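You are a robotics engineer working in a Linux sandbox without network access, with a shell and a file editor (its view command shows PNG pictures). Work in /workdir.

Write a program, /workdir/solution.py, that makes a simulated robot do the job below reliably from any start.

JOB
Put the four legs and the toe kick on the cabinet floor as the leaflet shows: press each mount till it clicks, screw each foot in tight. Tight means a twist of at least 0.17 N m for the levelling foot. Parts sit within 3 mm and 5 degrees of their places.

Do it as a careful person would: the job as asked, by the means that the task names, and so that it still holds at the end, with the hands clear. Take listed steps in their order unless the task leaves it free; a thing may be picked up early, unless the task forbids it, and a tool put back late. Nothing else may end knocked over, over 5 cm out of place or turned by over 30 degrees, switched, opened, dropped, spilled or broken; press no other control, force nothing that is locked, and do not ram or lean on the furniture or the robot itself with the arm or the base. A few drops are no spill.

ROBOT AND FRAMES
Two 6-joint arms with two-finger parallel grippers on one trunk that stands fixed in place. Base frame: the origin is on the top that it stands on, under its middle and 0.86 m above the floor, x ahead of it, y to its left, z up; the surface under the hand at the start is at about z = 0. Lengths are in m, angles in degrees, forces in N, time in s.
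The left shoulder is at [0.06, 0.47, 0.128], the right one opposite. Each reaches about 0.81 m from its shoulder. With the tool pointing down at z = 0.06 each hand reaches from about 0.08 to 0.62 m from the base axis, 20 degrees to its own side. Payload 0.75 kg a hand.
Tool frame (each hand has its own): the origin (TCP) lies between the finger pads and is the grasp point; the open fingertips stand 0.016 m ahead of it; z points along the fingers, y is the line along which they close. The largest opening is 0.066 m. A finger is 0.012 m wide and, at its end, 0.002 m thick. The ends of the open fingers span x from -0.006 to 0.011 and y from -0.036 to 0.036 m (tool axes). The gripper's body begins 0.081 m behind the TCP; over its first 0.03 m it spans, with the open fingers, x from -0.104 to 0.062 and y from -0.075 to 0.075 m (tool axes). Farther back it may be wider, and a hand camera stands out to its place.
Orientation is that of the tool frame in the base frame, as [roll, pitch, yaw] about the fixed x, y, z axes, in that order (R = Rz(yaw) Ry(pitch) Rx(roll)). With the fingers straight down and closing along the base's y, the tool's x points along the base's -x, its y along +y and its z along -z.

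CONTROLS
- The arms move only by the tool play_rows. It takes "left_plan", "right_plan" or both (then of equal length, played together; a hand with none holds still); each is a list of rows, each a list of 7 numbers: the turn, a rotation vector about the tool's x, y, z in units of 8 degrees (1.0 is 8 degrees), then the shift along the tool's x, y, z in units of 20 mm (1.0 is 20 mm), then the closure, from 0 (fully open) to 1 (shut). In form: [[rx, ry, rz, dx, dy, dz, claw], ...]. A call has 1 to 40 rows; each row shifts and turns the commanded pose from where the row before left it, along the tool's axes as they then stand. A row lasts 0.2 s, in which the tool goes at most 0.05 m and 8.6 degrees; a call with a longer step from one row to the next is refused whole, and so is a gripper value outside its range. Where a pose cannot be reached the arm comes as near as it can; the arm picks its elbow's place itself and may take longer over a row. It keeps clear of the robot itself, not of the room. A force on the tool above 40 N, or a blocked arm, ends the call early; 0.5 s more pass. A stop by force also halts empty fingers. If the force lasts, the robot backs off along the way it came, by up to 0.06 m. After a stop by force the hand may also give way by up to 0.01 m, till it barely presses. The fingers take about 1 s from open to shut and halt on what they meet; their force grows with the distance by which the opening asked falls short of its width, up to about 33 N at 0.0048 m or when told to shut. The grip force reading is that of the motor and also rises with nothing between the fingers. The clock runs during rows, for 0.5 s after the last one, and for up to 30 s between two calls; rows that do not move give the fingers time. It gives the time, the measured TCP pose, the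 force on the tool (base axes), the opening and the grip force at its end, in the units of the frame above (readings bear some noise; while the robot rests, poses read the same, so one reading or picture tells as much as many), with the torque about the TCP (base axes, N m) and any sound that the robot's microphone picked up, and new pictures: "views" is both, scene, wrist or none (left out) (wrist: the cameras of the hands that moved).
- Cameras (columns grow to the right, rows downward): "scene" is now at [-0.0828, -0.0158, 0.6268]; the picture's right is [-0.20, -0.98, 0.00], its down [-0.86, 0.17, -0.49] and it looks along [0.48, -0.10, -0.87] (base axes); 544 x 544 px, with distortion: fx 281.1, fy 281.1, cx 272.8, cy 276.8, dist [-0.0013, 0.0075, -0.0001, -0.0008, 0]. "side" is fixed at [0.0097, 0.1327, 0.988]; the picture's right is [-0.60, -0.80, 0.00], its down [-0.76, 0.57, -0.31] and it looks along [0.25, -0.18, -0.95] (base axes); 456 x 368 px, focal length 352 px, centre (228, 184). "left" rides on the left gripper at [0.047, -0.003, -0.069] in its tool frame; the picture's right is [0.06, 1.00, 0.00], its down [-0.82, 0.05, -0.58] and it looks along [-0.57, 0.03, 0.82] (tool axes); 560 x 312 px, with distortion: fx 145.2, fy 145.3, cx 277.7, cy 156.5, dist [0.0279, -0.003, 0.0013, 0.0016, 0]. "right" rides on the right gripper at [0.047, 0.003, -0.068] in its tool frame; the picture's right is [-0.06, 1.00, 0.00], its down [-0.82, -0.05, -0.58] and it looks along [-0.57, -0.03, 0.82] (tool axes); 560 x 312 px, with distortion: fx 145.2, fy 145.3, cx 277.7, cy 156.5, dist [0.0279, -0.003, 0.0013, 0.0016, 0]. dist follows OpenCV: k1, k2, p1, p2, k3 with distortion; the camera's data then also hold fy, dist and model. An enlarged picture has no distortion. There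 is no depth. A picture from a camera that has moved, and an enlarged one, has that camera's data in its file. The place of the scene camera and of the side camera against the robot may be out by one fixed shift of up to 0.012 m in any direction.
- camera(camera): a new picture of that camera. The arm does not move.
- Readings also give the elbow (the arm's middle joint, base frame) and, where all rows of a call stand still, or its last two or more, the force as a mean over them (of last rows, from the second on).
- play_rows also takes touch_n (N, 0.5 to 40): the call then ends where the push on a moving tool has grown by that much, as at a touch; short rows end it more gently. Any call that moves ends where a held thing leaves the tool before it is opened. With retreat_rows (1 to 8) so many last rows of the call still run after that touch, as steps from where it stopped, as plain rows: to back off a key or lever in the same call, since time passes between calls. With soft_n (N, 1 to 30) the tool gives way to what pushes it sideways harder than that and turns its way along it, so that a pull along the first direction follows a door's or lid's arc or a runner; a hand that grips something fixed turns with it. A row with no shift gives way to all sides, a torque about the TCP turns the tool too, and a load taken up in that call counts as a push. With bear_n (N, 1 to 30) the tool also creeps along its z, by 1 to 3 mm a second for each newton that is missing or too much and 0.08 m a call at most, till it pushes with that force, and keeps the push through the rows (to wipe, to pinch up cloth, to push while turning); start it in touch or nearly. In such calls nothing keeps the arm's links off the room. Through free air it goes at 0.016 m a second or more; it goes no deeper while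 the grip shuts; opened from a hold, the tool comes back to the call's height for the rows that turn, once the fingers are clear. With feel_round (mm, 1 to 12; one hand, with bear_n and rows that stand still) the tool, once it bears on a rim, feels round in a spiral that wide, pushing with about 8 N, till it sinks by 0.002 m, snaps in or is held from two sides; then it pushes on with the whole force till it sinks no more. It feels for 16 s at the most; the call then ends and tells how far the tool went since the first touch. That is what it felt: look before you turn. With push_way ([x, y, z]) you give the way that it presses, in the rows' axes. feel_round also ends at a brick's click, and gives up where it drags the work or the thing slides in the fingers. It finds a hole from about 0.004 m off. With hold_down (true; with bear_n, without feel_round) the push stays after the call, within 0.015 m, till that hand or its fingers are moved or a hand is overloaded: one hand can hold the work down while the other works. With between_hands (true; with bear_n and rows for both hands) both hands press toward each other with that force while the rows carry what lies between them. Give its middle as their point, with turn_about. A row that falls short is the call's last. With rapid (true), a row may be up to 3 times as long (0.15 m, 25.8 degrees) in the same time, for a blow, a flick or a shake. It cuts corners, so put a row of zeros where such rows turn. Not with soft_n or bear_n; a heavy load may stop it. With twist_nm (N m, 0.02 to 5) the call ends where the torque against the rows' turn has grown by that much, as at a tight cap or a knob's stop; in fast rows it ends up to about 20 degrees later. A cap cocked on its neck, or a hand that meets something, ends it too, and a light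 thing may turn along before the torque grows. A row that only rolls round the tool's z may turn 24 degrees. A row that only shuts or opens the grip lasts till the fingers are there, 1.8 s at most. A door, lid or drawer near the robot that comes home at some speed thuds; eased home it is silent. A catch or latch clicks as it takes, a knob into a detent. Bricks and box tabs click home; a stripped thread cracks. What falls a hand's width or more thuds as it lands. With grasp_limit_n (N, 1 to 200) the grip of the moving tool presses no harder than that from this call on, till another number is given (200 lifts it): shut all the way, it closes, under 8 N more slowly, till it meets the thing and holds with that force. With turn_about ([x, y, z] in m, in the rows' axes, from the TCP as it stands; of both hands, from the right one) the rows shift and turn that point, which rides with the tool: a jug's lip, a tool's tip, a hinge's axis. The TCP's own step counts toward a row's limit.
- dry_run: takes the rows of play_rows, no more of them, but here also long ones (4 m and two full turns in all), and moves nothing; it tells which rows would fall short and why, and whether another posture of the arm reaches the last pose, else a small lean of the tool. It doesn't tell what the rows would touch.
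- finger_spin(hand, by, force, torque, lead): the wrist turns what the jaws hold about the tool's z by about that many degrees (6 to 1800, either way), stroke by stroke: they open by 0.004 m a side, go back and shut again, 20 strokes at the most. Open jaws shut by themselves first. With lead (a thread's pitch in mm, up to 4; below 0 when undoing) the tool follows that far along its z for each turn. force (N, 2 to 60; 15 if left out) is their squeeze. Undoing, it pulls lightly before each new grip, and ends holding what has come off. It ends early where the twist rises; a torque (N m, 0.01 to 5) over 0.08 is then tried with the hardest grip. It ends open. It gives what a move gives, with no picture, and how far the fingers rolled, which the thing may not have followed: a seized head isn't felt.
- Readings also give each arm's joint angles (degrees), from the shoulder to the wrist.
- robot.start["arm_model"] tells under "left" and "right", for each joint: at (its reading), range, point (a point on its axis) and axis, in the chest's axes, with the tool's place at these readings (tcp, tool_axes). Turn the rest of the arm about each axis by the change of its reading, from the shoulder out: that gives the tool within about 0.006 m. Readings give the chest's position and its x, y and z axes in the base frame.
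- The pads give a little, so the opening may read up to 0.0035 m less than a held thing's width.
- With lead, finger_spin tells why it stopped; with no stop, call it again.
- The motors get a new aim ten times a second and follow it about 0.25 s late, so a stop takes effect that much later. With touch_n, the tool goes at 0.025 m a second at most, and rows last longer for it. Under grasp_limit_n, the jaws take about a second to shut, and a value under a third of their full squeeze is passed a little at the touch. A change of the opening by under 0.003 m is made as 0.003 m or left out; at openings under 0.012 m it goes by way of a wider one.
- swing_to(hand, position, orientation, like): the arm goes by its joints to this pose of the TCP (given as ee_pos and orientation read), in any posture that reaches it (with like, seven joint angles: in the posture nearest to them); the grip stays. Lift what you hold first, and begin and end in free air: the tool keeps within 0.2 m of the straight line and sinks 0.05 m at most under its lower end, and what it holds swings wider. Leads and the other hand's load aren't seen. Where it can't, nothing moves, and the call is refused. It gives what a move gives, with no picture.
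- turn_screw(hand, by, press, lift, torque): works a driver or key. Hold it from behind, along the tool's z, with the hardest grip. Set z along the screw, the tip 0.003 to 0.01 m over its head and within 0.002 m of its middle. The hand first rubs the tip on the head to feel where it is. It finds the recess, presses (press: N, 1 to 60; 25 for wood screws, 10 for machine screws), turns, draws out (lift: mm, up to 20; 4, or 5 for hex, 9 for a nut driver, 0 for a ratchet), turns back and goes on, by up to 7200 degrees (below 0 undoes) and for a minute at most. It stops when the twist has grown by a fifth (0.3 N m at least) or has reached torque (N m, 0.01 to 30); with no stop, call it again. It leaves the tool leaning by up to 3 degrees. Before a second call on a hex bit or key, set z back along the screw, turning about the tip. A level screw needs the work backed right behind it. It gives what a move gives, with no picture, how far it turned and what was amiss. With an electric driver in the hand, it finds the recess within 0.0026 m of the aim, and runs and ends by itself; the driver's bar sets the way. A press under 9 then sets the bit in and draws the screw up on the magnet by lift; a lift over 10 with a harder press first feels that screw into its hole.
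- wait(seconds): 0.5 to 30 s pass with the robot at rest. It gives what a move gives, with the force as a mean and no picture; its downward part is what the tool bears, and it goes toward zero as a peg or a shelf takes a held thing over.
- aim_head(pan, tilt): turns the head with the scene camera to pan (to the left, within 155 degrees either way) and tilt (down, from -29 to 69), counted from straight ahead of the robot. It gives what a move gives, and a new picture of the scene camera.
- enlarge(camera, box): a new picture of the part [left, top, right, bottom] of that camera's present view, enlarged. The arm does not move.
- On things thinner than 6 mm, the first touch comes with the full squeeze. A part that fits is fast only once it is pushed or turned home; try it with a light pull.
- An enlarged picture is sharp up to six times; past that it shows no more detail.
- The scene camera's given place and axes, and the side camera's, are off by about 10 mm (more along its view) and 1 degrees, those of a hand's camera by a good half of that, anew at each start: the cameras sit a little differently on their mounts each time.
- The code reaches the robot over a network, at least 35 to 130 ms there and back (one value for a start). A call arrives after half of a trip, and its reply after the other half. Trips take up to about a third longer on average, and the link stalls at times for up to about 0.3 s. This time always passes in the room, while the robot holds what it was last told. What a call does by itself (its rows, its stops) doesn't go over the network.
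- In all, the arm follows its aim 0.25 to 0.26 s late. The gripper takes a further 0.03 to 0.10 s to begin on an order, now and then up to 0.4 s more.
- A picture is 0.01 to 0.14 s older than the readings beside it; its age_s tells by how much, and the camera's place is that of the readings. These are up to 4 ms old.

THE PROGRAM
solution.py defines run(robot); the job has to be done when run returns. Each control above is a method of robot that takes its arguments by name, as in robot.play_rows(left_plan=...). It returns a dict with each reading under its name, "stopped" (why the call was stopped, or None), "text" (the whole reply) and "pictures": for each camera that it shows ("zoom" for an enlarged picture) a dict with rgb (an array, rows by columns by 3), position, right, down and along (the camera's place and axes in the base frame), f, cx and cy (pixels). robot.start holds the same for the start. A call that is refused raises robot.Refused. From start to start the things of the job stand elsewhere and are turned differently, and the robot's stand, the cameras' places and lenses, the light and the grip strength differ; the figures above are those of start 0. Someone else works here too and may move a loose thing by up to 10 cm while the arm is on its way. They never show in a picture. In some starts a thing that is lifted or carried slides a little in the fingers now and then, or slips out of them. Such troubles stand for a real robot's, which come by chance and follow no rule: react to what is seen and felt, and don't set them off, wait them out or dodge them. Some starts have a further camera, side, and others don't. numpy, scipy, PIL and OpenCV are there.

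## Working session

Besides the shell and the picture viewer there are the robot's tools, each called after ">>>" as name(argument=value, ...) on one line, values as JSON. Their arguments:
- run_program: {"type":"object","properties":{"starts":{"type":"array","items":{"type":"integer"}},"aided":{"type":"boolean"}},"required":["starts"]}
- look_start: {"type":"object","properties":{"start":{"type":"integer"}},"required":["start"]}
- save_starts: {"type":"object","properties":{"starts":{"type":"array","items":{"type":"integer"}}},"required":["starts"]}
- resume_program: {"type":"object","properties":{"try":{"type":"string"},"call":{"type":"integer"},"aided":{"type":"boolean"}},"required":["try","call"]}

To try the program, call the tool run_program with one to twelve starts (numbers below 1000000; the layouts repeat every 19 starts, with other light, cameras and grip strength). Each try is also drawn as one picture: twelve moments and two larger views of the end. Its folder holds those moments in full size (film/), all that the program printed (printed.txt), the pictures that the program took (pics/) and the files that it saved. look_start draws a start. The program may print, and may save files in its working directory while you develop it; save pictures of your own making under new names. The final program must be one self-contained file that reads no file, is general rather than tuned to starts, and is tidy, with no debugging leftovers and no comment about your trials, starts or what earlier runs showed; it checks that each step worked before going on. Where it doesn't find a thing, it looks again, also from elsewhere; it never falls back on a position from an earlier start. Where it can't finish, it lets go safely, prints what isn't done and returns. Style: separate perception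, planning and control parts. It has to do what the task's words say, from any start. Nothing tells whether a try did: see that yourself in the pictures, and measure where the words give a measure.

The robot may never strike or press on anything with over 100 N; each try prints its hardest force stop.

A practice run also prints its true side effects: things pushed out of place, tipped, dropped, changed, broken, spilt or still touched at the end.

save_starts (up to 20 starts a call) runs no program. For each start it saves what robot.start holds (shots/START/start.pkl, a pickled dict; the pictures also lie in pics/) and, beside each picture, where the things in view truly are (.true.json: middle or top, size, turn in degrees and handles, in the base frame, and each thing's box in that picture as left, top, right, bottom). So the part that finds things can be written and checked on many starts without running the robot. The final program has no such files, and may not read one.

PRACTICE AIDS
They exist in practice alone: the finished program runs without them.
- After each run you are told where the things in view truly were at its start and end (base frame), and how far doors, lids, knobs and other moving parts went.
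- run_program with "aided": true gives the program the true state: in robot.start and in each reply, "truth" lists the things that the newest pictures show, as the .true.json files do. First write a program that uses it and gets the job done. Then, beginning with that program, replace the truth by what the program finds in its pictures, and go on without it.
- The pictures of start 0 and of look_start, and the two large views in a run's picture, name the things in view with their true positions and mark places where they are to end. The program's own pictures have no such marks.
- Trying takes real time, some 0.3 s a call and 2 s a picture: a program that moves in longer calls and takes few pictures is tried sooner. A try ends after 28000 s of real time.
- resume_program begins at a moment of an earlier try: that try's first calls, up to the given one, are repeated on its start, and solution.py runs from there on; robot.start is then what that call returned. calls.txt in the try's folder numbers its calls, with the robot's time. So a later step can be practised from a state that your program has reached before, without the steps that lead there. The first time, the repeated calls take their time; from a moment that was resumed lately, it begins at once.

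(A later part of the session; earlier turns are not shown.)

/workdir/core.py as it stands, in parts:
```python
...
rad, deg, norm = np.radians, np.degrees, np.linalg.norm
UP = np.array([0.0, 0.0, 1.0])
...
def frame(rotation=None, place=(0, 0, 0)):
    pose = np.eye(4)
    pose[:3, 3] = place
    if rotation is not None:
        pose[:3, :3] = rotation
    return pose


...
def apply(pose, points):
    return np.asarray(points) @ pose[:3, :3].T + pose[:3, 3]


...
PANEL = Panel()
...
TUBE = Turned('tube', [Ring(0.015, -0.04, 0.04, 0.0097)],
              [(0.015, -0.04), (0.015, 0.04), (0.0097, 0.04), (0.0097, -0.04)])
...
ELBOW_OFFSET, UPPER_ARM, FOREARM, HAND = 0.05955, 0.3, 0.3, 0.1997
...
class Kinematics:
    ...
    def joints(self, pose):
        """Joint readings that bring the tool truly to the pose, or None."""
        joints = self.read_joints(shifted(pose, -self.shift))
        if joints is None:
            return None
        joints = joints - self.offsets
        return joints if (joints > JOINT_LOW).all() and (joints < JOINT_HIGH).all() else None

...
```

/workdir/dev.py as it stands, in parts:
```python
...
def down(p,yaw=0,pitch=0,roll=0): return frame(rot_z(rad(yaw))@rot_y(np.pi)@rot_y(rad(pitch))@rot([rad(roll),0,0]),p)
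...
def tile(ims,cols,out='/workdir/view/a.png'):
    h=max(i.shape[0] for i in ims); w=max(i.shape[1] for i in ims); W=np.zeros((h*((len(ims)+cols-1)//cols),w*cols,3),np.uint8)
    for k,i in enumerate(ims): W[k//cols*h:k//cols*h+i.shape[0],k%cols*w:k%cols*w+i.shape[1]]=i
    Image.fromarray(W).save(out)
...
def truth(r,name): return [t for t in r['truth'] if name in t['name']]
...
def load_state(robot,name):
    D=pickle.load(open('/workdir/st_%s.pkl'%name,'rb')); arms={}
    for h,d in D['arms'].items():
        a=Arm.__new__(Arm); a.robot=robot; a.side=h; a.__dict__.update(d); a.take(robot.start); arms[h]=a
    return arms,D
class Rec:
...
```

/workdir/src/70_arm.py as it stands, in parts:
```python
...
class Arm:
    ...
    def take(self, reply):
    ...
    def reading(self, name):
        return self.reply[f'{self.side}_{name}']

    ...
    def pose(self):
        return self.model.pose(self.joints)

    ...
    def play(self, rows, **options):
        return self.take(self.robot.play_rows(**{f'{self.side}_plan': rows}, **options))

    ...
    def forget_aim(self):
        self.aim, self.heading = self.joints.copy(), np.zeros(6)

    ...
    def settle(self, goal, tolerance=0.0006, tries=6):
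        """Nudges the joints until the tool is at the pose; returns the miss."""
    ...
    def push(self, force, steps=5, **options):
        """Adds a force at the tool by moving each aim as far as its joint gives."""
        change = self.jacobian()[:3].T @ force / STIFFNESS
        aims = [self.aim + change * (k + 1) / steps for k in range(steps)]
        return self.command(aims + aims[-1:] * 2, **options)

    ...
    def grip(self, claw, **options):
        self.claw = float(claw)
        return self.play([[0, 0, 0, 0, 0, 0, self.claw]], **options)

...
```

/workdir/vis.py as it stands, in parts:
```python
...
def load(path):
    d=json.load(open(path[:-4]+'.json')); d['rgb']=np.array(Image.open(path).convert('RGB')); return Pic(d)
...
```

>>> resume_program(try="013_start11", call=218, aided=true)

```text
start 11: the program ran to its end; ended at 294 s after 61 calls; force stops 1, the hardest at 40 N; side effects: none; picture: runs/014_start11/film.png
truly, at the start (base frame, m): cabinet floor panel middle [0.291, 0.06, 0.023], turned -90.0 degrees; leg tube middle [0.297, 0.234, 0.054], turned -9.0 degrees; leg tube middle [0.364, -0.138, 0.054], turned -1.0 degrees; leg tube middle [0.342, 0.32, 0.054], turned -77.0 degrees; leg tube middle [0.402, -0.204, 0.054], turned -52.0 degrees; toe kick middle [0.462, 0.06, 0.054], turned -90.0 degrees; leg mount middle [0.171, 0.257, 0.034], turned -13.0 degrees; levelling foot middle [0.419, 0.257, 0.032], turned -90.0 degrees; leg mount middle [0.203, -0.137, 0.035], turned -90.0 degrees; levelling foot middle [0.419, -0.137, 0.032], turned -90.0 degrees; leg mount middle [0.257, 0.318, 0.035], turned -90.0 degrees; levelling foot middle [0.473, 0.318, 0.032], turned -90.0 degrees; leg mount middle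 [0.191, -0.257, 0.024], turned -153.0 degrees; levelling foot middle [0.473, -0.198, 0.032], turned -90.0 degrees; plinth legs kit board middle [0.335, 0.06, 0.018], turned -90.0 degrees; plinth legs leaflet middle [0.621, 0.054, 0.133], turned -90.0 degrees
truly, at the end (base frame, m): cabinet floor panel middle [0.292, 0.06, 0.023], turned -90.0 degrees; leg tube middle [0.297, 0.234, 0.054], turned -9.0 degrees; leg tube middle [0.212, -0.04, 0.078], turned 31.0 degrees; leg tube middle [0.342, 0.32, 0.054], turned -77.0 degrees; leg tube middle [0.402, -0.204, 0.054], turned -52.0 degrees; toe kick middle [0.462, 0.06, 0.054], turned -90.0 degrees; leg mount middle [0.171, 0.257, 0.034], turned -13.0 degrees; levelling foot middle [0.419, 0.257, 0.032], turned -90.0 degrees; leg mount middle [0.212, -0.041, 0.041], turned -105.0 degrees; levelling foot middle [0.212, -0.04, 0.123], turned -135.0 degrees; leg mount middle [0.257, 0.318, 0.035], turned -90.0 degrees; levelling foot middle [0.473, 0.318, 0.032], turned -90.0 degrees; leg mount middle [0.191, -0.258, 0.024], turned -153.0 degrees; levelling foot middle [0.473, -0.198, 0.032], turned -90.0 degrees; plinth legs kit board middle [0.335, 0.06, 0.018], turned -90.0 degrees; bored cabinet door middle [0.325, 0.65, 0.01], turned -90.0 degrees
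```

```bash
cd /workdir && cat runs/014_start11/log.txt | cut -c1-170
```

```text
start q6 23.0 lag 0.31 tz -0.03 Fz 5.0 p [212.09 -40.2  145.31] gap 0.05 [(0.123, -81.0)] [(0.078, -8.0)] [(0.041, -105.0)] 
turn q6 37.8 lag 0.48 tz 0.13 Fz 6.4 p [212.39 -40.   145.2 ] gap 0.05 [(0.123, -96.0)] [(0.078, -18.0)] [(0.041, -105.0)] 
turn q6 52.6 lag 0.68 tz 0.13 Fz 5.6 p [212.79 -40.3  145.21] gap 0.05 [(0.123, -110.0)] [(0.078, -24.0)] [(0.041, -105.0)] 
turn q6 67.8 lag 0.51 tz 0.08 Fz 7.1 p [213.09 -40.5  145.11] gap 0.05 [(0.123, -126.0)] [(0.078, -25.0)] [(0.041, -105.0)] 
turn q6 82.6 lag 0.72 tz 0.08 Fz 5.7 p [213.29 -40.8  145.01] gap 0.05 [(0.123, -140.0)] [(0.078, -26.0)] [(0.041, -105.0)] 
turn q6 97.7 lag 0.57 tz 0.06 Fz 3.8 p [213.29 -41.1  144.71] gap 0.05 [(0.123, -155.0)] [(0.078, -27.0)] [(0.041, -105.0)] 
turn q6 112.8 lag 0.56 tz 0.08 Fz 4.4 p [213.39 -41.3  144.71] gap 0.05 [(0.123, -170.0)] [(0.078, -33.0)] [(0.041, -105.0)] 
turn q6 127.9 lag 0.44 tz 0.13 Fz 4.5 p [213.19 -41.5  144.71] gap 0.05 [(0.123, 174.0)] [(0.078, -41.0)] [(0.041, -105.0)] 
turn q6 142.8 lag 0.52 tz 0.1 Fz 4.4 p [213.09 -41.6  144.61] gap 0.05 [(0.123, 160.0)] [(0.078, -46.0)] [(0.041, -105.0)] 
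turn q6 157.7 lag 0.56 tz 0.11 Fz 3.9 p [213.09 -41.7  144.61] gap 0.05 [(0.123, 145.0)] [(0.078, -55.0)] [(0.041, -105.0)] 
open q6 157.9 lag 0.38 tz 0.03 Fz 0.1 p [213.38 -40.   144.91] gap 0.066 [(0.123, 144.0)] [(0.078, -55.0)] [(0.041, -105.0)] 
back q6 -141.5 lag -0.18 tz -0.09 Fz -0.7 p [212.98 -40.51 145.  ] gap 0.066 [(0.123, 144.0)] [(0.078, -55.0)] [(0.041, -105.0)] 
shut q6 -141.9 lag 0.19 tz 0.01 Fz -0.6 p [212.98 -40.51 145.  ] gap 0.0505 [(0.123, 144.0)] [(0.078, -55.0)] [(0.041, -105.0)] 
turn q6 -122.2 lag 0.55 tz 0.12 Fz 0.7 p [213.08 -40.7  144.81] gap 0.0505 [(0.123, 125.0)] [(0.078, -75.0)] [(0.041, -105.0)] 
turn q6 -102.3 lag 0.58 tz 0.1 Fz 0.4 p [213.18 -41.11 144.81] gap 0.0505 [(0.123, 105.0)] [(0.078, -95.0)] [(0.041, -105.0)] 
turn q6 -82.1 lag 0.39 tz 0.11 Fz 0.4 p [213.29 -41.51 144.91] gap 0.0505 [(0.123, 85.0)] [(0.078, -115.0)] [(0.041, -105.0)] 
turn q6 -62.3 lag 0.65 tz 0.04 Fz 0.8 p [213.19 -41.8  144.91] gap 0.0505 [(0.123, 65.0)] [(0.078, -134.0)] [(0.041, -105.0)] 
turn q6 -42.0 lag 0.28 tz 0.05 Fz 1.6 p [212.99 -41.91 144.91] gap 0.0505 [(0.123, 45.0)] [(0.078, -155.0)] [(0.041, -105.0)] 
turn q6 -22.3 lag 0.58 tz 0.07 Fz -0.4 p [212.59 -41.71 144.9 ] gap 0.0505 [(0.123, 25.0)] [(0.078, -174.0)] [(0.041, -105.0)] 
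turn q6 -2.3 lag 0.65 tz 0.12 Fz -0.1 p [212.49 -41.31 144.9 ] gap 0.0505 [(0.123, 5.0)] [(0.078, 166.0)] [(0.041, -105.0)] 
turn q6 17.8 lag 0.53 tz 0.11 Fz -1.0 p [212.59 -41.41 144.91] gap 0.0505 [(0.123, -15.0)] [(0.078, 146.0)] [(0.041, -105.0)] 
turn q6 37.7 lag 0.56 tz 0.1 Fz 0.1 p [212.59 -41.51 145.  ] gap 0.0505 [(0.123, -35.0)] [(0.078, 126.0)] [(0.041, -105.0)] 
turn q6 57.7 lag 0.62 tz 0.09 Fz 2.6 p [212.69 -41.61 145.01] gap 0.0505 [(0.123, -55.0)] [(0.078, 106.0)] [(0.041, -105.0)] 
turn q6 77.9 lag 0.36 tz 0.05 Fz 1.8 p [212.59 -41.61 145.  ] gap 0.0505 [(0.123, -75.0)] [(0.078, 88.0)] [(0.041, -105.0)] 
turn q6 97.8 lag 0.55 tz 0.11 Fz 2.4 p [212.29 -41.71 145.  ] gap 0.0505 [(0.123, -95.0)] [(0.078, 71.0)] [(0.041, -105.0)] 
turn q6 117.7 lag 0.62 tz 0.11 Fz 2.5 p [212.29 -42.01 145.1 ] gap 0.0505 [(0.123, -115.0)] [(0.078, 51.0)] [(0.041, -105.0)] 
turn q6 137.4 lag 0.94 tz 0.06 Fz -1.0 p [212.09 -41.71 145.09] gap 0.0505 [(0.123, -135.0)] [(0.078, 32.0)] [(0.041, -105.0)] 
open q6 137.6 lag 0.73 tz 0.11 Fz 0.5 p [211.88 -40.31 145.29] gap 0.066 [(0.123, -135.0)] [(0.078, 31.0)] [(0.041, -105.0)] 
```

View /workdir/view/a.png

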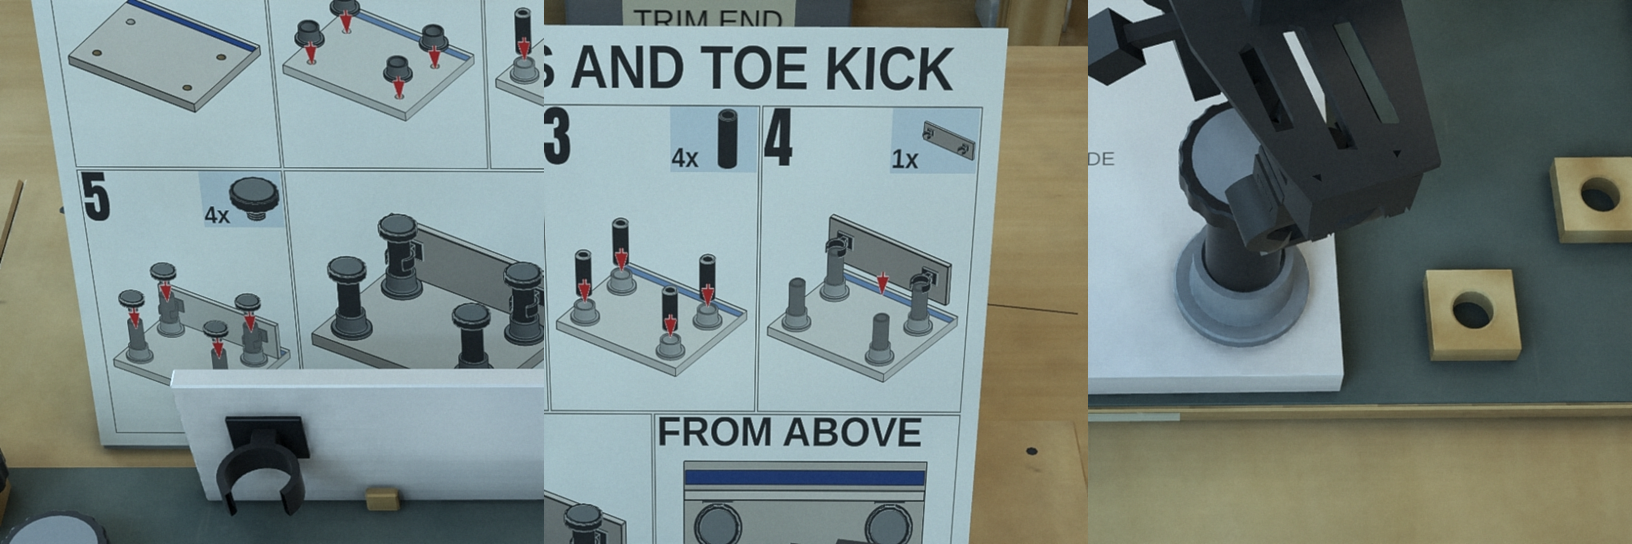

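```bash
cd /workdir
cat > solution.py <<'E'
import sys; sys.path.insert(0,'/workdir')
from dev import *
def run(robot):
    A,D=load_state(robot,'t1'); a=A['right']; Tp=D['Tp']; rec=Rec(); a.forget_aim(); out=open('log.txt','w')
    def state(tag):
        r=robot.camera(camera='right'); H=apply(Tp,PANEL.HOLES[2])
        n=lambda k:[(t['centre'],t['yaw'],t['tilt']) for t in truth(r,k) if norm(np.array(t['centre'][:2])-H[:2])<.015]
        print(tag,'lag %.2f'%(deg(a.aim-a.joints)[5]),'tz',a.reading('wrist_torque')[2],'F',a.reading('mean force') if 'right_mean force' in a.reply else a.reading('ft_force'),'p',a.pose[:3,3]*1000,n('tube'),n('mount'),a.reply.get('heard',''),file=out,flush=True)
    def roll(d):
        n=int(np.ceil(abs(d)/20)); a.play([[0,0,float(d/n/8),0,0,0,a.claw]]*n+[[0,0,0,0,0,0,a.claw]]*2); a.aim[5]+=rad(d)
    a.grip(0); a.grip(1); state('start')
    for d in (20,20,-20,-20): roll(d); state('roll')
    for i in range(9): a.push(2*UP,2); state('pull%d'%(2*i+2))
    a.forget_aim()
    for i in range(16): a.push(-2.5*UP,2); state('push')
    for d in (20,20,-20,-20): roll(d); state('roll')
E
```

```text
(no output)
```

>>> resume_program(try="012_start11", call=170, aided=true)

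```text
start 11: the program ran to its end; ended at 252 s after 69 calls; force stops 1, the hardest at 40 N; side effects: plinth leg2 is still touched; picture: runs/015_start11/film.png
truly, at the start (base frame, m): cabinet floor panel middle [0.291, 0.06, 0.023], turned -90.0 degrees; leg tube middle [0.297, 0.234, 0.054], turned -9.0 degrees; leg tube middle [0.364, -0.138, 0.054], turned -1.0 degrees; leg tube middle [0.342, 0.32, 0.054], turned -77.0 degrees; leg tube middle [0.402, -0.204, 0.054], turned -52.0 degrees; toe kick middle [0.462, 0.06, 0.054], turned -90.0 degrees; leg mount middle [0.171, 0.257, 0.034], turned -13.0 degrees; levelling foot middle [0.419, 0.257, 0.032], turned -90.0 degrees; leg mount middle [0.203, -0.137, 0.035], turned -90.0 degrees; levelling foot middle [0.419, -0.137, 0.032], turned -90.0 degrees; leg mount middle [0.257, 0.318, 0.035], turned -90.0 degrees; levelling foot middle [0.473, 0.318, 0.032], turned -90.0 degrees; leg mount middle [0.191, -0.257, 0.024], turned -153.0 degrees; levelling foot middle [0.473, -0.198, 0.032], turned -90.0 degrees; plinth legs kit board middle [0.335, 0.06, 0.018], turned -90.0 degrees; plinth legs leaflet middle [0.621, 0.054, 0.133], turned -90.0 degrees
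truly, at the end (base frame, m): cabinet floor panel middle [0.291, 0.06, 0.023], turned -90.0 degrees; leg tube middle [0.297, 0.234, 0.054], turned -9.0 degrees; leg tube middle [0.211, -0.04, 0.078], turned -9.0 degrees; leg tube middle [0.342, 0.32, 0.054], turned -77.0 degrees; leg tube middle [0.402, -0.204, 0.054], turned -52.0 degrees; toe kick middle [0.462, 0.06, 0.054], turned -90.0 degrees; leg mount middle [0.171, 0.257, 0.034], turned -13.0 degrees; levelling foot middle [0.419, 0.257, 0.032], turned -90.0 degrees; leg mount middle [0.212, -0.04, 0.041], turned -103.0 degrees; levelling foot middle [0.419, -0.137, 0.032], turned -90.0 degrees; leg mount middle [0.257, 0.318, 0.035], turned -90.0 degrees; levelling foot middle [0.473, 0.318, 0.032], turned -90.0 degrees; leg mount middle [0.191, -0.258, 0.024], turned -153.0 degrees; levelling foot middle [0.473, -0.198, 0.032], turned -90.0 degrees; plinth legs kit board middle [0.335, 0.06, 0.018], turned -90.0 degrees; bored cabinet door middle [0.325, 0.65, 0.01], turned -90.0 degrees
```

```bash
cd /workdir && cat runs/015_start11/log.txt | cut -c1-190
```

```text
start lag 0.00 tz 0.05 F [-0.2, -0.8, 0.14] p [211.01 -39.33 108.78] [([0.211, -0.04, 0.078], -8.0, 0)] [([0.211, -0.04, 0.041], -105.0, 0)] 
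roll lag 0.72 tz 0.22 F [-0.16, -1.23, 1.27] p [211.01 -39.54 108.78] [([0.211, -0.04, 0.078], -27.0, 0)] [([0.211, -0.04, 0.041], -108.0, 0)] 
roll lag 0.60 tz 0.23 F [-0.71, -4.19, 0.18] p [211.11 -39.94 108.68] [([0.211, -0.04, 0.078], -47.0, 0)] [([0.211, -0.04, 0.041], -111.0, 0)] 
roll lag -0.66 tz -0.2 F [0.78, 2.4, 1.71] p [211.21 -39.54 108.68] [([0.211, -0.04, 0.078], -28.0, 0)] [([0.211, -0.04, 0.041], -108.0, 0)] 
roll lag -0.63 tz -0.24 F [-0.56, -0.71, 0.93] p [211.11 -39.24 108.57] [([0.211, -0.04, 0.078], -8.0, 0)] [([0.211, -0.04, 0.041], -105.0, 0)] 
pull2 lag -0.52 tz -0.13 F [-0.19, -0.02, -0.22] p [211.11 -39.24 108.57] [([0.211, -0.04, 0.078], -8.0, 0)] [([0.211, -0.04, 0.041], -105.0, 0)] 
pull4 lag -0.32 tz -0.2 F [-0.05, -0.28, -1.48] p [211.11 -39.34 108.57] [([0.211, -0.04, 0.078], -8.0, 0)] [([0.211, -0.04, 0.041], -105.0, 0)] 
pull6 lag -0.31 tz -0.09 F [-1.77, -4.9, -5.16] p [211.41 -39.54 108.67] [([0.211, -0.04, 0.078], -8.0, 0)] [([0.211, -0.04, 0.041], -105.0, 0)] 
pull8 lag -0.19 tz -0.16 F [-1.1, -3.06, -5.18] p [211.61 -39.64 109.07] [([0.211, -0.04, 0.079], -8.0, 0)] [([0.211, -0.04, 0.041], -105.0, 0)] 
pull10 lag -0.08 tz 0.0 F [0.45, 1.69, -4.72] p [211.61 -39.84 109.47] [([0.211, -0.04, 0.079], -8.0, 0)] [([0.211, -0.04, 0.041], -105.0, 0)] 
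pull12 lag -0.20 tz -0.02 F [-0.87, -3.83, -7.72] p [211.51 -39.64 109.77] [([0.211, -0.04, 0.079], -8.0, 0)] [([0.211, -0.04, 0.042], -105.0, 0)] 
pull14 lag -0.18 tz -0.09 F [-1.5, -3.28, -8.54] p [211.31 -39.24 110.67] [([0.211, -0.04, 0.08], -8.0, 0)] [([0.211, -0.04, 0.043], -105.0, 0)] 
pull16 lag -0.13 tz -0.17 F [-1.03, -2.78, -9.9] p [211.61 -39.23 111.17] [([0.211, -0.04, 0.081], -8.0, 0)] [([0.211, -0.04, 0.043], -105.0, 0)] 
pull18 lag -0.04 tz 0.01 F [-1.37, -3.07, -9.8] p [211.91 -39.03 112.07] [([0.211, -0.04, 0.082], -8.0, 0)] [([0.211, -0.04, 0.044], -105.0, 1)] 
push lag -0.02 tz -0.01 F [0.98, 4.08, -6.75] p [212.21 -38.13 112.47] [([0.212, -0.039, 0.082], -8.0, 0)] [([0.211, -0.039, 0.044], -105.0, 1)] 
push lag -0.05 tz -0.02 F [-1.06, -1.18, -8.14] p [212.21 -37.93 112.78] [([0.212, -0.038, 0.082], -8.0, 1)] [([0.211, -0.039, 0.045], -105.0, 1)] 
push lag -0.05 tz 0.01 F [0.61, 0.18, -6.26] p [212.21 -37.93 112.87] [([0.212, -0.038, 0.082], -8.0, 1)] [([0.211, -0.039, 0.045], -105.0, 1)] 
push lag -0.04 tz -0.03 F [-0.72, -2.13, -6.47] p [212.31 -37.93 112.87] [([0.212, -0.038, 0.082], -8.0, 1)] [([0.211, -0.039, 0.045], -105.0, 1)] 
push lag -0.05 tz 0.02 F [0.66, 1.59, -4.33] p [212.21 -38.03 112.58] [([0.212, -0.039, 0.082], -8.0, 1)] [([0.211, -0.039, 0.045], -105.0, 1)] 
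push lag -0.04 tz 0.01 F [1.11, 4.19, -1.51] p [212.21 -38.33 111.88] [([0.212, -0.039, 0.081], -8.0, 0)] [([0.211, -0.039, 0.044], -105.0, 1)] 
push lag 0.05 tz -0.02 F [1.09, 2.53, -2.65] p [212.3  -38.63 110.58] [([0.212, -0.039, 0.08], -8.0, 0)] [([0.212, -0.039, 0.042], -105.0, 0)] 
push lag 0.05 tz 0.03 F [0.17, -1.01, -0.32] p [211.91 -39.24 108.78] [([0.212, -0.04, 0.078], -8.0, 0)] [([0.212, -0.04, 0.041], -105.0, 0)] 
push lag 0.05 tz -0.02 F [0.36, 1.1, 2.07] p [211.91 -39.24 108.78] [([0.212, -0.04, 0.078], -8.0, 0)] [([0.212, -0.04, 0.041], -105.0, 0)] 
push lag 0.05 tz 0.01 F [0.09, 0.63, 3.44] p [211.91 -39.24 108.78] [([0.212, -0.04, 0.078], -8.0, 0)] [([0.212, -0.04, 0.041], -105.0, 0)] 
push lag 0.05 tz -0.04 F [-0.21, -0.79, 4.61] p [211.91 -39.34 108.78] [([0.212, -0.04, 0.078], -8.0, 0)] [([0.212, -0.04, 0.041], -105.0, 0)] 
push lag 0.14 tz -0.03 F [1.53, 5.06, 11.57] p [211.91 -39.34 108.77] [([0.212, -0.04, 0.078], -8.0, 0)] [([0.212, -0.04, 0.041], -105.0, 0)] 
push lag 0.14 tz 0.01 F [1.57, 5.25, 13.82] p [211.91 -39.34 108.67] [([0.212, -0.04, 0.078], -8.0, 0)] [([0.212, -0.04, 0.041], -105.0, 0)] 
push lag 0.15 tz 0.02 F [1.1, 3.67, 14.09] p [211.91 -39.44 108.67] [([0.212, -0.04, 0.078], -8.0, 0)] [([0.212, -0.04, 0.041], -105.0, 0)] 
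push lag 0.10 tz -0.03 F [0.28, 0.93, 15.21] p [211.81 -39.44 108.57] [([0.212, -0.04, 0.078], -8.0, 0)] [([0.212, -0.04, 0.041], -105.0, 0)] 
push lag 0.16 tz 0.01 F [-0.23, 0.09, 17.34] p [211.81 -39.44 108.57] [([0.212, -0.04, 0.078], -8.0, 0)] [([0.212, -0.04, 0.041], -105.0, 0)] 
roll lag 0.78 tz 0.2 F [0.52, -0.91, 18.37] p [211.91 -40.14 108.47] [([0.212, -0.04, 0.078], -28.0, 0)] [([0.212, -0.04, 0.041], -108.0, 0)] 
roll lag 0.83 tz 0.25 F [1.31, 0.56, 19.57] p [212.11 -40.24 108.47] [([0.212, -0.041, 0.078], -47.0, 0)] [([0.212, -0.04, 0.041], -111.0, 0)] 
roll lag -0.52 tz -0.23 F [0.26, 1.18, 18.98] p [211.91 -39.95 108.46] [([0.211, -0.04, 0.078], -29.0, 0)] [([0.212, -0.04, 0.041], -107.0, 0)] 
roll lag -0.13 tz -0.16 F [0.31, 3.04, 19.83] p [211.81 -39.75 108.36] [([0.211, -0.04, 0.078], -9.0, 0)] [([0.212, -0.04, 0.041], -103.0, 0)] 
```

```bash
cd /workdir && cat > solution.py <<'E'
import sys; sys.path.insert(0,'/workdir')
from dev import *
def run(robot):
    A,D=load_state(robot,'f2'); a=A['right']; Tp=D['Tp']; rec=Rec(); a.take(robot.wait(seconds=.5)); out=open('log.txt','w')
    def state(tag):
        r=robot.camera(camera='right'); H=apply(Tp,PANEL.HOLES[2])
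        n=lambda k:[(t['centre'][2],t['yaw']) for t in truth(r,k) if norm(np.array(t['centre'][:2])-H[:2])<.02]
        f,t=n('foot'),n('tube')
        print(tag,'q6 %.0f lag %.2f'%(deg(a.joints[5]),deg(a.aim-a.joints)[5]),'tz',a.reading('wrist_torque')[2],'F',a.reply.get('right_mean force'),'p',a.pose[:3,3]*1000,f,t,n('mount'),'rel',(f[0][1]-t[0][1])%360 if f and t else '',a.reply.get('heard',''),file=out,flush=True)
    def roll(d,step=20):
        n=int(np.ceil(abs(d)/step)); a.play([[0,0,float(d/n/8),0,0,0,a.claw]]*n+[[0,0,0,0,0,0,a.claw]]*2); a.aim[5]+=rad(d)
    a.push(13*UP); state('start')
    for F,step in (([0,0,-25],20),([0,0,-25],4),([0,-4,-10],20),([0,-8,-20],20),([0,0,3],20)):
        a.grip(0); roll(-120-deg(a.joints[5])); a.grip(1); F=np.array(F,float); a.push(F); state('load %s'%F)
        for i in range(4): roll(60,step); state('turn')
        a.push(-F)
E
```

```text
(no output)
```

>>> resume_program(try="013_start11", call=218, aided=true)

```text
start 11: the program ran to its end; ended at 348 s after 73 calls; force stops 0; side effects: plinth foot2 is still touched; picture: runs/016_start11/film.png
truly, at the start (base frame, m): cabinet floor panel middle [0.291, 0.06, 0.023], turned -90.0 degrees; leg tube middle [0.297, 0.234, 0.054], turned -9.0 degrees; leg tube middle [0.364, -0.138, 0.054], turned -1.0 degrees; leg tube middle [0.342, 0.32, 0.054], turned -77.0 degrees; leg tube middle [0.402, -0.204, 0.054], turned -52.0 degrees; toe kick middle [0.462, 0.06, 0.054], turned -90.0 degrees; leg mount middle [0.171, 0.257, 0.034], turned -13.0 degrees; levelling foot middle [0.419, 0.257, 0.032], turned -90.0 degrees; leg mount middle [0.203, -0.137, 0.035], turned -90.0 degrees; levelling foot middle [0.419, -0.137, 0.032], turned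 -90.0 degrees; leg mount middle [0.257, 0.318, 0.035], turned -90.0 degrees; levelling foot middle [0.473, 0.318, 0.032], turned -90.0 degrees; leg mount middle [0.191, -0.257, 0.024], turned -153.0 degrees; levelling foot middle [0.473, -0.198, 0.032], turned -90.0 degrees; plinth legs kit board middle [0.335, 0.06, 0.018], turned -90.0 degrees; plinth legs leaflet middle [0.621, 0.054, 0.133], turned -90.0 degrees
truly, at the end (base frame, m): cabinet floor panel middle [0.293, 0.056, 0.023], turned -89.0 degrees; leg tube middle [0.297, 0.234, 0.054], turned -9.0 degrees; leg tube middle [0.215, -0.045, 0.08], turned 77.0 degrees; leg tube middle [0.342, 0.32, 0.054], turned -77.0 degrees; leg tube middle [0.402, -0.204, 0.054], turned -52.0 degrees; toe kick middle [0.463, 0.06, 0.054], turned -90.0 degrees; leg mount middle [0.171, 0.257, 0.034], turned -13.0 degrees; levelling foot middle [0.419, 0.257, 0.032], turned -90.0 degrees; leg mount middle [0.215, -0.045, 0.041], turned -104.0 degrees; levelling foot middle [0.215, -0.046, 0.118], turned 159.0 degrees; leg mount middle [0.257, 0.318, 0.035], turned -90.0 degrees; levelling foot middle [0.473, 0.318, 0.032], turned -90.0 degrees; leg mount middle [0.191, -0.259, 0.024], turned -153.0 degrees; levelling foot middle [0.473, -0.198, 0.032], turned -90.0 degrees; plinth legs kit board middle [0.335, 0.06, 0.018], turned -90.0 degrees; bored cabinet door middle [0.325, 0.65, 0.01], turned -90.0 degrees
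```

```bash
cd /workdir && cat runs/016_start11/log.txt | cut -c1-190
```

```text
start q6 23 lag 0.45 tz -0.01 F [2.63, 7.63, 5.1] p [212.48 -40.3  145.4 ] [(0.123, -81.0)] [(0.078, -8.0)] [(0.041, -105.0)] rel 287.0 
load [  0.   0. -25.] q6 -120 lag 0.15 tz -0.03 F [2.18, 5.31, 21.98] p [212.98 -39.7  145.7 ] [(0.123, -80.0)] [(0.078, -8.0)] [(0.041, -105.0)] rel 288.0 
turn q6 -60 lag 0.70 tz 0.08 F [0.77, 1.86, 21.13] p [213.98 -40.7  144.82] [(0.123, -140.0)] [(0.078, -9.0)] [(0.041, -105.0)] rel 229.0 
turn q6 -0 lag 0.76 tz 0.11 F [1.65, 3.31, 23.81] p [214.09 -42.   144.52] [(0.123, 160.0)] [(0.078, -10.0)] [(0.041, -105.0)] rel 170.0 
turn q6 60 lag 0.53 tz 0.15 F [1.09, 2.69, 23.0] p [213.1  -43.3  144.02] [(0.122, 100.0)] [(0.079, -11.0)] [(0.041, -105.0)] rel 111.0 
turn q6 120 lag 0.67 tz 0.12 F [0.08, 1.17, 21.98] p [211.19 -42.51 143.29] [(0.122, 40.0)] [(0.078, -13.0)] [(0.041, -105.0)] rel 53.0 
load [  0.   0. -25.] q6 -120 lag 0.09 tz 0.03 F [0.9, 2.59, 20.81] p [211.38 -40.71 144.19] [(0.121, 40.0)] [(0.078, -13.0)] [(0.041, -105.0)] rel 53.0 
turn q6 -60 lag 0.43 tz 0.11 F [1.95, 5.59, 21.09] p [212.18 -40.6  143.91] [(0.121, -20.0)] [(0.078, -15.0)] [(0.041, -105.0)] rel 355.0 
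turn q6 -0 lag 0.71 tz 0.14 F [0.69, 0.88, 18.6] p [213.08 -41.3  143.32] [(0.121, -80.0)] [(0.078, -16.0)] [(0.041, -105.0)] rel 296.0 
turn q6 60 lag 0.39 tz 0.11 F [1.21, 2.2, 21.59] p [213.19 -42.3  142.92] [(0.12, -140.0)] [(0.078, -19.0)] [(0.041, -105.0)] rel 239.0 
turn q6 120 lag 0.73 tz 0.09 F [0.11, -0.16, 20.14] p [212.29 -42.71 142.2 ] [(0.12, 160.0)] [(0.078, -22.0)] [(0.041, -105.0)] rel 182.0 
load [  0.  -4. -10.] q6 -120 lag 0.18 tz -0.11 F [-1.38, 4.59, 3.39] p [212.19 -42.5  143.32] [(0.12, 160.0)] [(0.078, -22.0)] [(0.041, -105.0)] rel 182.0 
turn q6 -60 lag 0.44 tz 0.04 F [-1.67, 5.12, 5.2] p [213.   -44.4  142.94] [(0.119, 100.0)] [(0.079, -23.0)] [(0.041, -105.0)] rel 123.0 
turn q6 -0 lag 0.60 tz 0.09 F [-0.49, 7.4, 7.31] p [211.11 -44.3  142.72] [(0.119, 40.0)] [(0.079, -23.0)] [(0.041, -105.0)] rel 63.0 
turn q6 59 lag 0.80 tz 0.13 F [-1.16, 4.94, 3.6] p [210.9  -43.51 142.32] [(0.118, -20.0)] [(0.078, -30.0)] [(0.041, -105.0)] rel 10.0 
turn q6 120 lag 0.59 tz 0.11 F [-0.99, 4.64, 5.95] p [213.51 -45.5  141.85] [(0.118, -80.0)] [(0.078, -41.0)] [(0.041, -105.0)] rel 321.0 
load [  0.  -8. -20.] q6 -120 lag 0.11 tz -0.02 F [-1.62, 13.19, 11.0] p [214.61 -45.08 141.87] [(0.118, -81.0)] [(0.078, -41.0)] [(0.041, -104.0)] rel 320.0 
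turn q6 -60 lag 0.46 tz 0.06 F [-2.71, 10.75, 14.76] p [214.73 -48.18 141.39] [(0.118, -140.0)] [(0.079, -42.0)] [(0.041, -104.0)] rel 262.0 
turn q6 -0 lag 0.67 tz 0.08 F [-1.86, 11.88, 13.99] p [212.53 -48.59 140.27] [(0.117, 160.0)] [(0.079, -42.0)] [(0.041, -104.0)] rel 202.0 
turn q6 60 lag 0.52 tz 0.1 F [-2.5, 11.2, 10.42] p [212.72 -47.49 139.17] [(0.116, 100.0)] [(0.078, -43.0)] [(0.041, -104.0)] rel 143.0 
turn q6 120 lag 0.64 tz 0.07 F [-2.89, 9.2, 11.99] p [214.43 -49.68 138.99] [(0.116, 39.0)] [(0.079, -44.0)] [(0.041, -104.0)] rel 83.0 
load [0. 0. 3.] q6 -120 lag 0.16 tz 0.01 F [-0.32, -0.96, -4.72] p [215.1  -44.6  140.95] [(0.116, 39.0)] [(0.079, -44.0)] [(0.041, -104.0)] rel 83.0 
turn q6 -60 lag 0.64 tz 0.11 F [1.54, 3.32, -1.2] p [215.   -45.5  141.15] [(0.117, -20.0)] [(0.079, -103.0)] [(0.041, -104.0)] rel 83.0 
turn q6 -0 lag 0.69 tz 0.06 F [1.47, 3.28, -2.06] p [215.1  -44.8  141.95] [(0.117, -80.0)] [(0.08, -163.0)] [(0.041, -104.0)] rel 83.0 
turn q6 60 lag 0.54 tz 0.06 F [0.63, 1.18, -2.07] p [215.11 -45.5  142.15] [(0.118, -140.0)] [(0.08, 137.0)] [(0.041, -104.0)] rel 83.0 
turn q6 120 lag 0.55 tz 0.12 F [1.49, 4.75, 0.27] p [214.21 -45.5  142.24] [(0.118, 160.0)] [(0.08, 77.0)] [(0.041, -104.0)] rel 83.0 
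```

```bash
cd /workdir
cat > solution.py <<'E'
import sys; sys.path.insert(0,'/workdir')
from dev import *
def run(robot):
    A,D=load_state(robot,'f2'); a=A['right']; Tp=D['Tp']; rec=Rec(); a.take(robot.wait(seconds=.5)); out=open('log.txt','w'); a.forget_aim()
    def state(tag):
        r=robot.camera(camera='right'); H=apply(Tp,PANEL.HOLES[2])
        n=lambda k:[(t['centre'][2],t['yaw']) for t in truth(r,k) if norm(np.array(t['centre'][:2])-H[:2])<.03]
        f,t=n('foot'),n('tube')
        print(tag,'q6 %.0f lag %.2f'%(deg(a.joints[5]),deg(a.aim-a.joints)[5]),'tz',a.reading('wrist_torque')[2],'F',a.reply.get('right_mean force'),'p',a.pose[:3,3]*1000,f,t,n('mount'),truth(r,'panel')[0]['yaw'],'rel',(f[0][1]-t[0][1])%360 if f and t else '',a.reply.get('heard',''),file=out,flush=True)
    def roll(d,step=20):
        n=int(np.ceil(abs(d)/step)); a.play([[0,0,float(d/n/8),0,0,0,a.claw]]*n+[[0,0,0,0,0,0,a.claw]]*2); a.aim[5]+=rad(d)
    a.grip(0); a.settle(frame(a.pose[:3,:3],[.215,-.0445,.139])); 
    for F,step in (([0,0,-28],20),([0,0,-28],20),([0,-5,-25],20)):
        a.grip(0); roll(-150-deg(a.joints[5])); a.grip(1); F=np.array(F,float); a.push(F); state('load %s'%F)
        for i in range(12): roll(25,step); state('turn')
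        a.push(-F)
E
```

```text
(no output)
```

>>> resume_program(try="016_start11", call=291, aided=true)

```text
start 11: the program ran to its end; ended at 444 s after 98 calls; force stops 0; side effects: plinth foot2 is still touched; picture: runs/017_start11/film.png
truly, at the start (base frame, m): cabinet floor panel middle [0.291, 0.06, 0.023], turned -90.0 degrees; leg tube middle [0.297, 0.234, 0.054], turned -9.0 degrees; leg tube middle [0.364, -0.138, 0.054], turned -1.0 degrees; leg tube middle [0.342, 0.32, 0.054], turned -77.0 degrees; leg tube middle [0.402, -0.204, 0.054], turned -52.0 degrees; toe kick middle [0.462, 0.06, 0.054], turned -90.0 degrees; leg mount middle [0.171, 0.257, 0.034], turned -13.0 degrees; levelling foot middle [0.419, 0.257, 0.032], turned -90.0 degrees; leg mount middle [0.203, -0.137, 0.035], turned -90.0 degrees; levelling foot middle [0.419, -0.137, 0.032], turned -90.0 degrees; leg mount middle [0.257, 0.318, 0.035], turned -90.0 degrees; levelling foot middle [0.473, 0.318, 0.032], turned -90.0 degrees; leg mount middle [0.191, -0.257, 0.024], turned -153.0 degrees; levelling foot middle [0.473, -0.198, 0.032], turned -90.0 degrees; plinth legs kit board middle [0.335, 0.06, 0.018], turned -90.0 degrees; plinth legs leaflet middle [0.621, 0.054, 0.133], turned -90.0 degrees
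truly, at the end (base frame, m): cabinet floor panel middle [0.297, 0.05, 0.023], turned -91.0 degrees; leg tube middle [0.297, 0.234, 0.054], turned -9.0 degrees; leg tube middle [0.215, -0.049, 0.079], turned 53.0 degrees; leg tube middle [0.342, 0.32, 0.054], turned -77.0 degrees; leg tube middle [0.402, -0.204, 0.054], turned -52.0 degrees; toe kick middle [0.463, 0.06, 0.054], turned -90.0 degrees; leg mount middle [0.171, 0.257, 0.034], turned -13.0 degrees; levelling foot middle [0.419, 0.257, 0.032], turned -90.0 degrees; leg mount middle [0.216, -0.049, 0.041], turned -140.0 degrees; levelling foot middle [0.214, -0.05, 0.115], turned -20.0 degrees; leg mount middle [0.257, 0.318, 0.035], turned -90.0 degrees; levelling foot middle [0.473, 0.318, 0.032], turned -90.0 degrees; leg mount middle [0.191, -0.259, 0.024], turned -152.0 degrees; levelling foot middle [0.473, -0.198, 0.032], turned -90.0 degrees; plinth legs kit board middle [0.335, 0.06, 0.018], turned -90.0 degrees; bored cabinet door middle [0.325, 0.65, 0.01], turned -90.0 degrees
```

```bash
cd /workdir && cat runs/017_start11/log.txt | cut -c1-190
```

```text
load [  0.   0. -28.] q6 -150 lag -0.28 tz -0.07 F [0.0, 2.47, 20.96] p [214.59 -45.91 137.25] [(0.116, 160.0)] [(0.078, 77.0)] [(0.041, -104.0)] -89.0 rel 83.0 
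turn q6 -125 lag 0.15 tz 0.14 F [1.55, 5.45, 23.28] p [214.29 -46.01 137.04] [(0.115, 135.0)] [(0.078, 76.0)] [(0.041, -104.0)] -89.0 rel 59.0 
turn q6 -100 lag 0.20 tz 0.08 F [1.5, 4.77, 21.35] p [214.09 -45.92 136.94] [(0.115, 110.0)] [(0.078, 75.0)] [(0.041, -104.0)] -89.0 rel 35.0 
turn q6 -75 lag 0.12 tz 0.14 F [1.88, 5.49, 21.14] p [213.69 -45.72 136.73] [(0.115, 85.0)] [(0.078, 75.0)] [(0.041, -104.0)] -89.0 rel 10.0 
turn q6 -51 lag 0.56 tz 0.12 F [0.39, 2.36, 19.91] p [213.69 -45.72 136.53] [(0.115, 60.0)] [(0.078, 74.0)] [(0.041, -104.0)] -89.0 rel 346.0 
turn q6 -25 lag 0.22 tz 0.08 F [-0.29, 0.03, 17.8] p [213.19 -45.82 136.03] [(0.115, 35.0)] [(0.078, 74.0)] [(0.041, -104.0)] -89.0 rel 321.0 
turn q6 -0 lag 0.21 tz 0.11 F [1.83, 5.23, 21.12] p [212.89 -45.52 135.82] [(0.115, 10.0)] [(0.078, 66.0)] [(0.041, -105.0)] -89.0 rel 304.0 
turn q6 25 lag 0.35 tz 0.15 F [0.69, 2.0, 18.38] p [212.69 -45.63 135.82] [(0.115, -15.0)] [(0.078, 42.0)] [(0.041, -106.0)] -89.0 rel 303.0 
turn q6 50 lag 0.33 tz 0.11 F [1.42, 4.91, 19.82] p [212.59 -45.13 135.72] [(0.115, -40.0)] [(0.078, 19.0)] [(0.041, -107.0)] -89.0 rel 301.0 
turn q6 74 lag 0.47 tz 0.16 F [0.52, 1.38, 16.91] p [212.79 -44.52 135.82] [(0.115, -65.0)] [(0.078, -6.0)] [(0.041, -108.0)] -89.0 rel 301.0 
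turn q6 100 lag 0.32 tz 0.13 F [1.71, 3.07, 18.95] p [214.19 -45.12 135.54] [(0.114, -90.0)] [(0.078, -31.0)] [(0.041, -109.0)] -89.0 rel 301.0 
turn q6 125 lag 0.24 tz 0.08 F [1.3, 2.92, 18.93] p [214.59 -45.72 135.64] [(0.114, -115.0)] [(0.078, -56.0)] [(0.041, -110.0)] -89.0 rel 301.0 
turn q6 149 lag 0.53 tz 0.16 F [1.68, 3.64, 19.96] p [214.59 -46.02 135.64] [(0.114, -139.0)] [(0.078, -80.0)] [(0.041, -110.0)] -89.0 rel 301.0 
load [  0.   0. -28.] q6 -150 lag -0.31 tz 0.04 F [2.05, 5.63, 22.9] p [214.5  -47.22 136.74] [(0.115, -140.0)] [(0.078, -81.0)] [(0.041, -110.0)] -89.0 rel 301.0 
turn q6 -125 lag -0.04 tz 0.13 F [0.18, 0.7, 21.44] p [213.7  -47.02 136.64] [(0.115, -165.0)] [(0.078, -106.0)] [(0.041, -111.0)] -89.0 rel 301.0 
turn q6 -101 lag 0.27 tz 0.13 F [0.44, 2.12, 22.22] p [213.1  -47.02 136.73] [(0.115, 170.0)] [(0.078, -131.0)] [(0.041, -112.0)] -89.0 rel 301.0 
turn q6 -76 lag 0.57 tz 0.14 F [0.82, 2.22, 21.0] p [212.7  -46.63 136.72] [(0.115, 145.0)] [(0.078, -155.0)] [(0.041, -113.0)] -89.0 rel 300.0 
turn q6 -51 lag 0.55 tz 0.12 F [0.35, 0.88, 20.48] p [212.5  -46.03 136.82] [(0.115, 120.0)] [(0.078, 180.0)] [(0.041, -114.0)] -89.0 rel 300.0 
turn q6 -25 lag 0.21 tz 0.1 F [-0.08, 0.44, 20.24] p [212.3  -45.72 136.82] [(0.115, 95.0)] [(0.078, 154.0)] [(0.041, -115.0)] -89.0 rel 301.0 
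turn q6 -0 lag 0.10 tz 0.18 F [0.97, 4.15, 21.22] p [211.99 -45.42 136.72] [(0.115, 70.0)] [(0.078, 129.0)] [(0.041, -117.0)] -89.0 rel 301.0 
turn q6 25 lag 0.20 tz 0.15 F [-0.05, 1.23, 18.44] p [212.09 -45.22 136.52] [(0.115, 45.0)] [(0.078, 107.0)] [(0.041, -118.0)] -89.0 rel 298.0 
turn q6 49 lag 0.24 tz 0.15 F [0.74, 2.2, 18.59] p [212.39 -44.92 136.42] [(0.115, 20.0)] [(0.078, 82.0)] [(0.041, -119.0)] -89.0 rel 298.0 
turn q6 75 lag 0.11 tz 0.1 F [-0.01, 0.83, 16.61] p [213.09 -44.92 136.03] [(0.115, -5.0)] [(0.078, 57.0)] [(0.041, -120.0)] -89.0 rel 298.0 
turn q6 100 lag 0.13 tz 0.15 F [0.9, 1.43, 19.14] p [214.29 -45.52 135.94] [(0.114, -30.0)] [(0.078, 32.0)] [(0.041, -121.0)] -89.0 rel 298.0 
turn q6 124 lag 0.47 tz 0.17 F [0.94, 2.99, 19.51] p [214.39 -45.92 135.84] [(0.114, -54.0)] [(0.078, 7.0)] [(0.041, -122.0)] -89.0 rel 299.0 
turn q6 150 lag 0.21 tz 0.12 F [1.88, 4.7, 21.49] p [214.39 -45.92 135.74] [(0.114, -79.0)] [(0.078, -18.0)] [(0.041, -122.0)] -89.0 rel 299.0 
load [  0.  -5. -25.] q6 -150 lag -0.08 tz -0.02 F [-1.64, 8.2, 17.48] p [214.51 -47.71 137.65] [(0.115, -79.0)] [(0.078, -18.0)] [(0.041, -122.0)] -89.0 rel 299.0 
turn q6 -126 lag 0.59 tz 0.12 F [-2.2, 7.24, 17.17] p [212.81 -47.6  137.66] [(0.115, -103.0)] [(0.078, -42.0)] [(0.041, -123.0)] -89.0 rel 299.0 
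turn q6 -100 lag 0.14 tz 0.13 F [-2.05, 5.84, 15.88] p [213.51 -47.6  137.47] [(0.115, -129.0)] [(0.078, -67.0)] [(0.041, -124.0)] -89.0 rel 298.0 
turn q6 -76 lag 0.43 tz 0.15 F [-0.68, 9.86, 19.86] p [213.72 -48.59 137.88] [(0.115, -154.0)] [(0.079, -92.0)] [(0.041, -125.0)] -89.0 rel 298.0 
turn q6 -51 lag 0.47 tz 0.19 F [-0.3, 9.25, 19.05] p [213.52 -48.8  137.37] [(0.115, -179.0)] [(0.079, -106.0)] [(0.041, -127.0)] -89.0 rel 287.0 
turn q6 -26 lag 0.44 tz 0.18 F [0.01, 10.18, 18.66] p [213.52 -48.7  136.77] [(0.115, 156.0)] [(0.079, -131.0)] [(0.041, -129.0)] -90.0 rel 287.0 
turn q6 -0 lag 0.22 tz 0.17 F [-0.89, 6.49, 16.39] p [214.12 -49.2  136.37] [(0.115, 131.0)] [(0.079, -156.0)] [(0.041, -133.0)] -91.0 rel 287.0 
turn q6 25 lag 0.29 tz 0.19 F [-1.79, 5.68, 15.86] p [214.02 -49.   136.07] [(0.115, 106.0)] [(0.079, 179.0)] [(0.041, -135.0)] -91.0 rel 287.0 
turn q6 50 lag 0.40 tz 0.15 F [0.26, 11.06, 17.77] p [213.62 -48.71 136.06] [(0.115, 81.0)] [(0.079, 154.0)] [(0.041, -137.0)] -91.0 rel 287.0 
turn q6 75 lag 0.13 tz 0.15 F [1.2, 10.75, 16.75] p [216.41 -49.1  135.68] [(0.114, 56.0)] [(0.078, 128.0)] [(0.041, -138.0)] -91.0 rel 288.0 
turn q6 100 lag 0.20 tz 0.11 F [-1.0, 6.55, 16.18] p [216.62 -50.2  135.79] [(0.114, 30.0)] [(0.078, 103.0)] [(0.041, -138.0)] -91.0 rel 287.0 
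turn q6 125 lag 0.32 tz 0.13 F [-0.56, 6.83, 18.23] p [215.72 -51.1  135.78] [(0.115, 5.0)] [(0.078, 78.0)] [(0.041, -139.0)] -91.0 rel 287.0 
turn q6 149 lag 0.55 tz 0.11 F [-1.24, 7.21, 19.13] p [214.13 -51.71 135.77] [(0.115, -20.0)] [(0.079, 53.0)] [(0.041, -140.0)] -91.0 rel 287.0 
```

```bash
cd /workdir
cat >> dev.py <<'E'
import glob
def survey(k): return pickle.load(open([f for f in glob.glob('/workdir/runs/00[678]_start%d/log.pkl'%k)][0],'rb'))
E
cat > v3.py <<'E'
from dev import *
D=survey(3)
for t in D['tiles']: print(t['f'],t['cx'],t['cy'],t['right'],t['along'],t['rgb'].shape)
print({k:v for k,v in D['wide'].items() if k!='rgb'})
def mosaic(tiles):
    f=tiles[0]['f']; x0=max(t['cx'] for t in tiles); y0=max(t['cy'] for t in tiles)
    W=int(x0-min(t['cx'] for t in tiles))+544; H=int(y0-min(t['cy'] for t in tiles))+544; im=np.zeros((H+1,W+1,3),np.uint8)
    for t in tiles:
        u,v=int(round(x0-t['cx'])),int(round(y0-t['cy'])); im[v:v+544,u:u+544]=t['rgb']
    return im
tile([cv2.resize(mosaic(survey(k)['tiles'])[:900,150:1950],None,fx=.5,fy=.5,interpolation=cv2.INTER_AREA) for k in (1,4,9,10,13,15,17,18)],2)
E
python v3.py
```

```text
925.0 1053.3 506.9 [ 0. -1.  0.] [ 0.53  0.   -0.85] (544, 544, 3)
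922.7 538.5 507.0 [ 0. -1.  0.] [ 0.53  0.   -0.85] (544, 544, 3)
921.7 19.0 506.9 [ 0. -1.  0.] [ 0.53  0.   -0.85] (544, 544, 3)
923.3 -497.8 506.9 [ 0. -1.  0.] [ 0.53  0.   -0.85] (544, 544, 3)
925.0 1053.2 -12.7 [ 0. -1.  0.] [ 0.53  0.   -0.85] (544, 544, 3)
922.7 538.5 -13.1 [ 0. -1.  0.] [ 0.53  0.   -0.85] (544, 544, 3)
921.7 19.0 -12.7 [ 0. -1.  0.] [ 0.53  0.   -0.85] (544, 544, 3)
923.8 -498.3 -13.1 [ 0. -1.  0.] [ 0.53  0.   -0.85] (544, 544, 3)
{'position': array([-0.08,  0.  ,  0.63]), 'right': array([ 0., -1.,  0.]), 'down': array([-0.85, -0.  , -0.53]), 'along': array([ 0.53,  0.  , -0.85]), 'f': 230.6, 'cx': 272.8, 'cy': 276.8, 'fy': 230.6, 'dist': array([-0.  ,  0.01, -0.  , -0.  ,  0.  ]), 'model': 'radial', 'age_s': 0.032}
```

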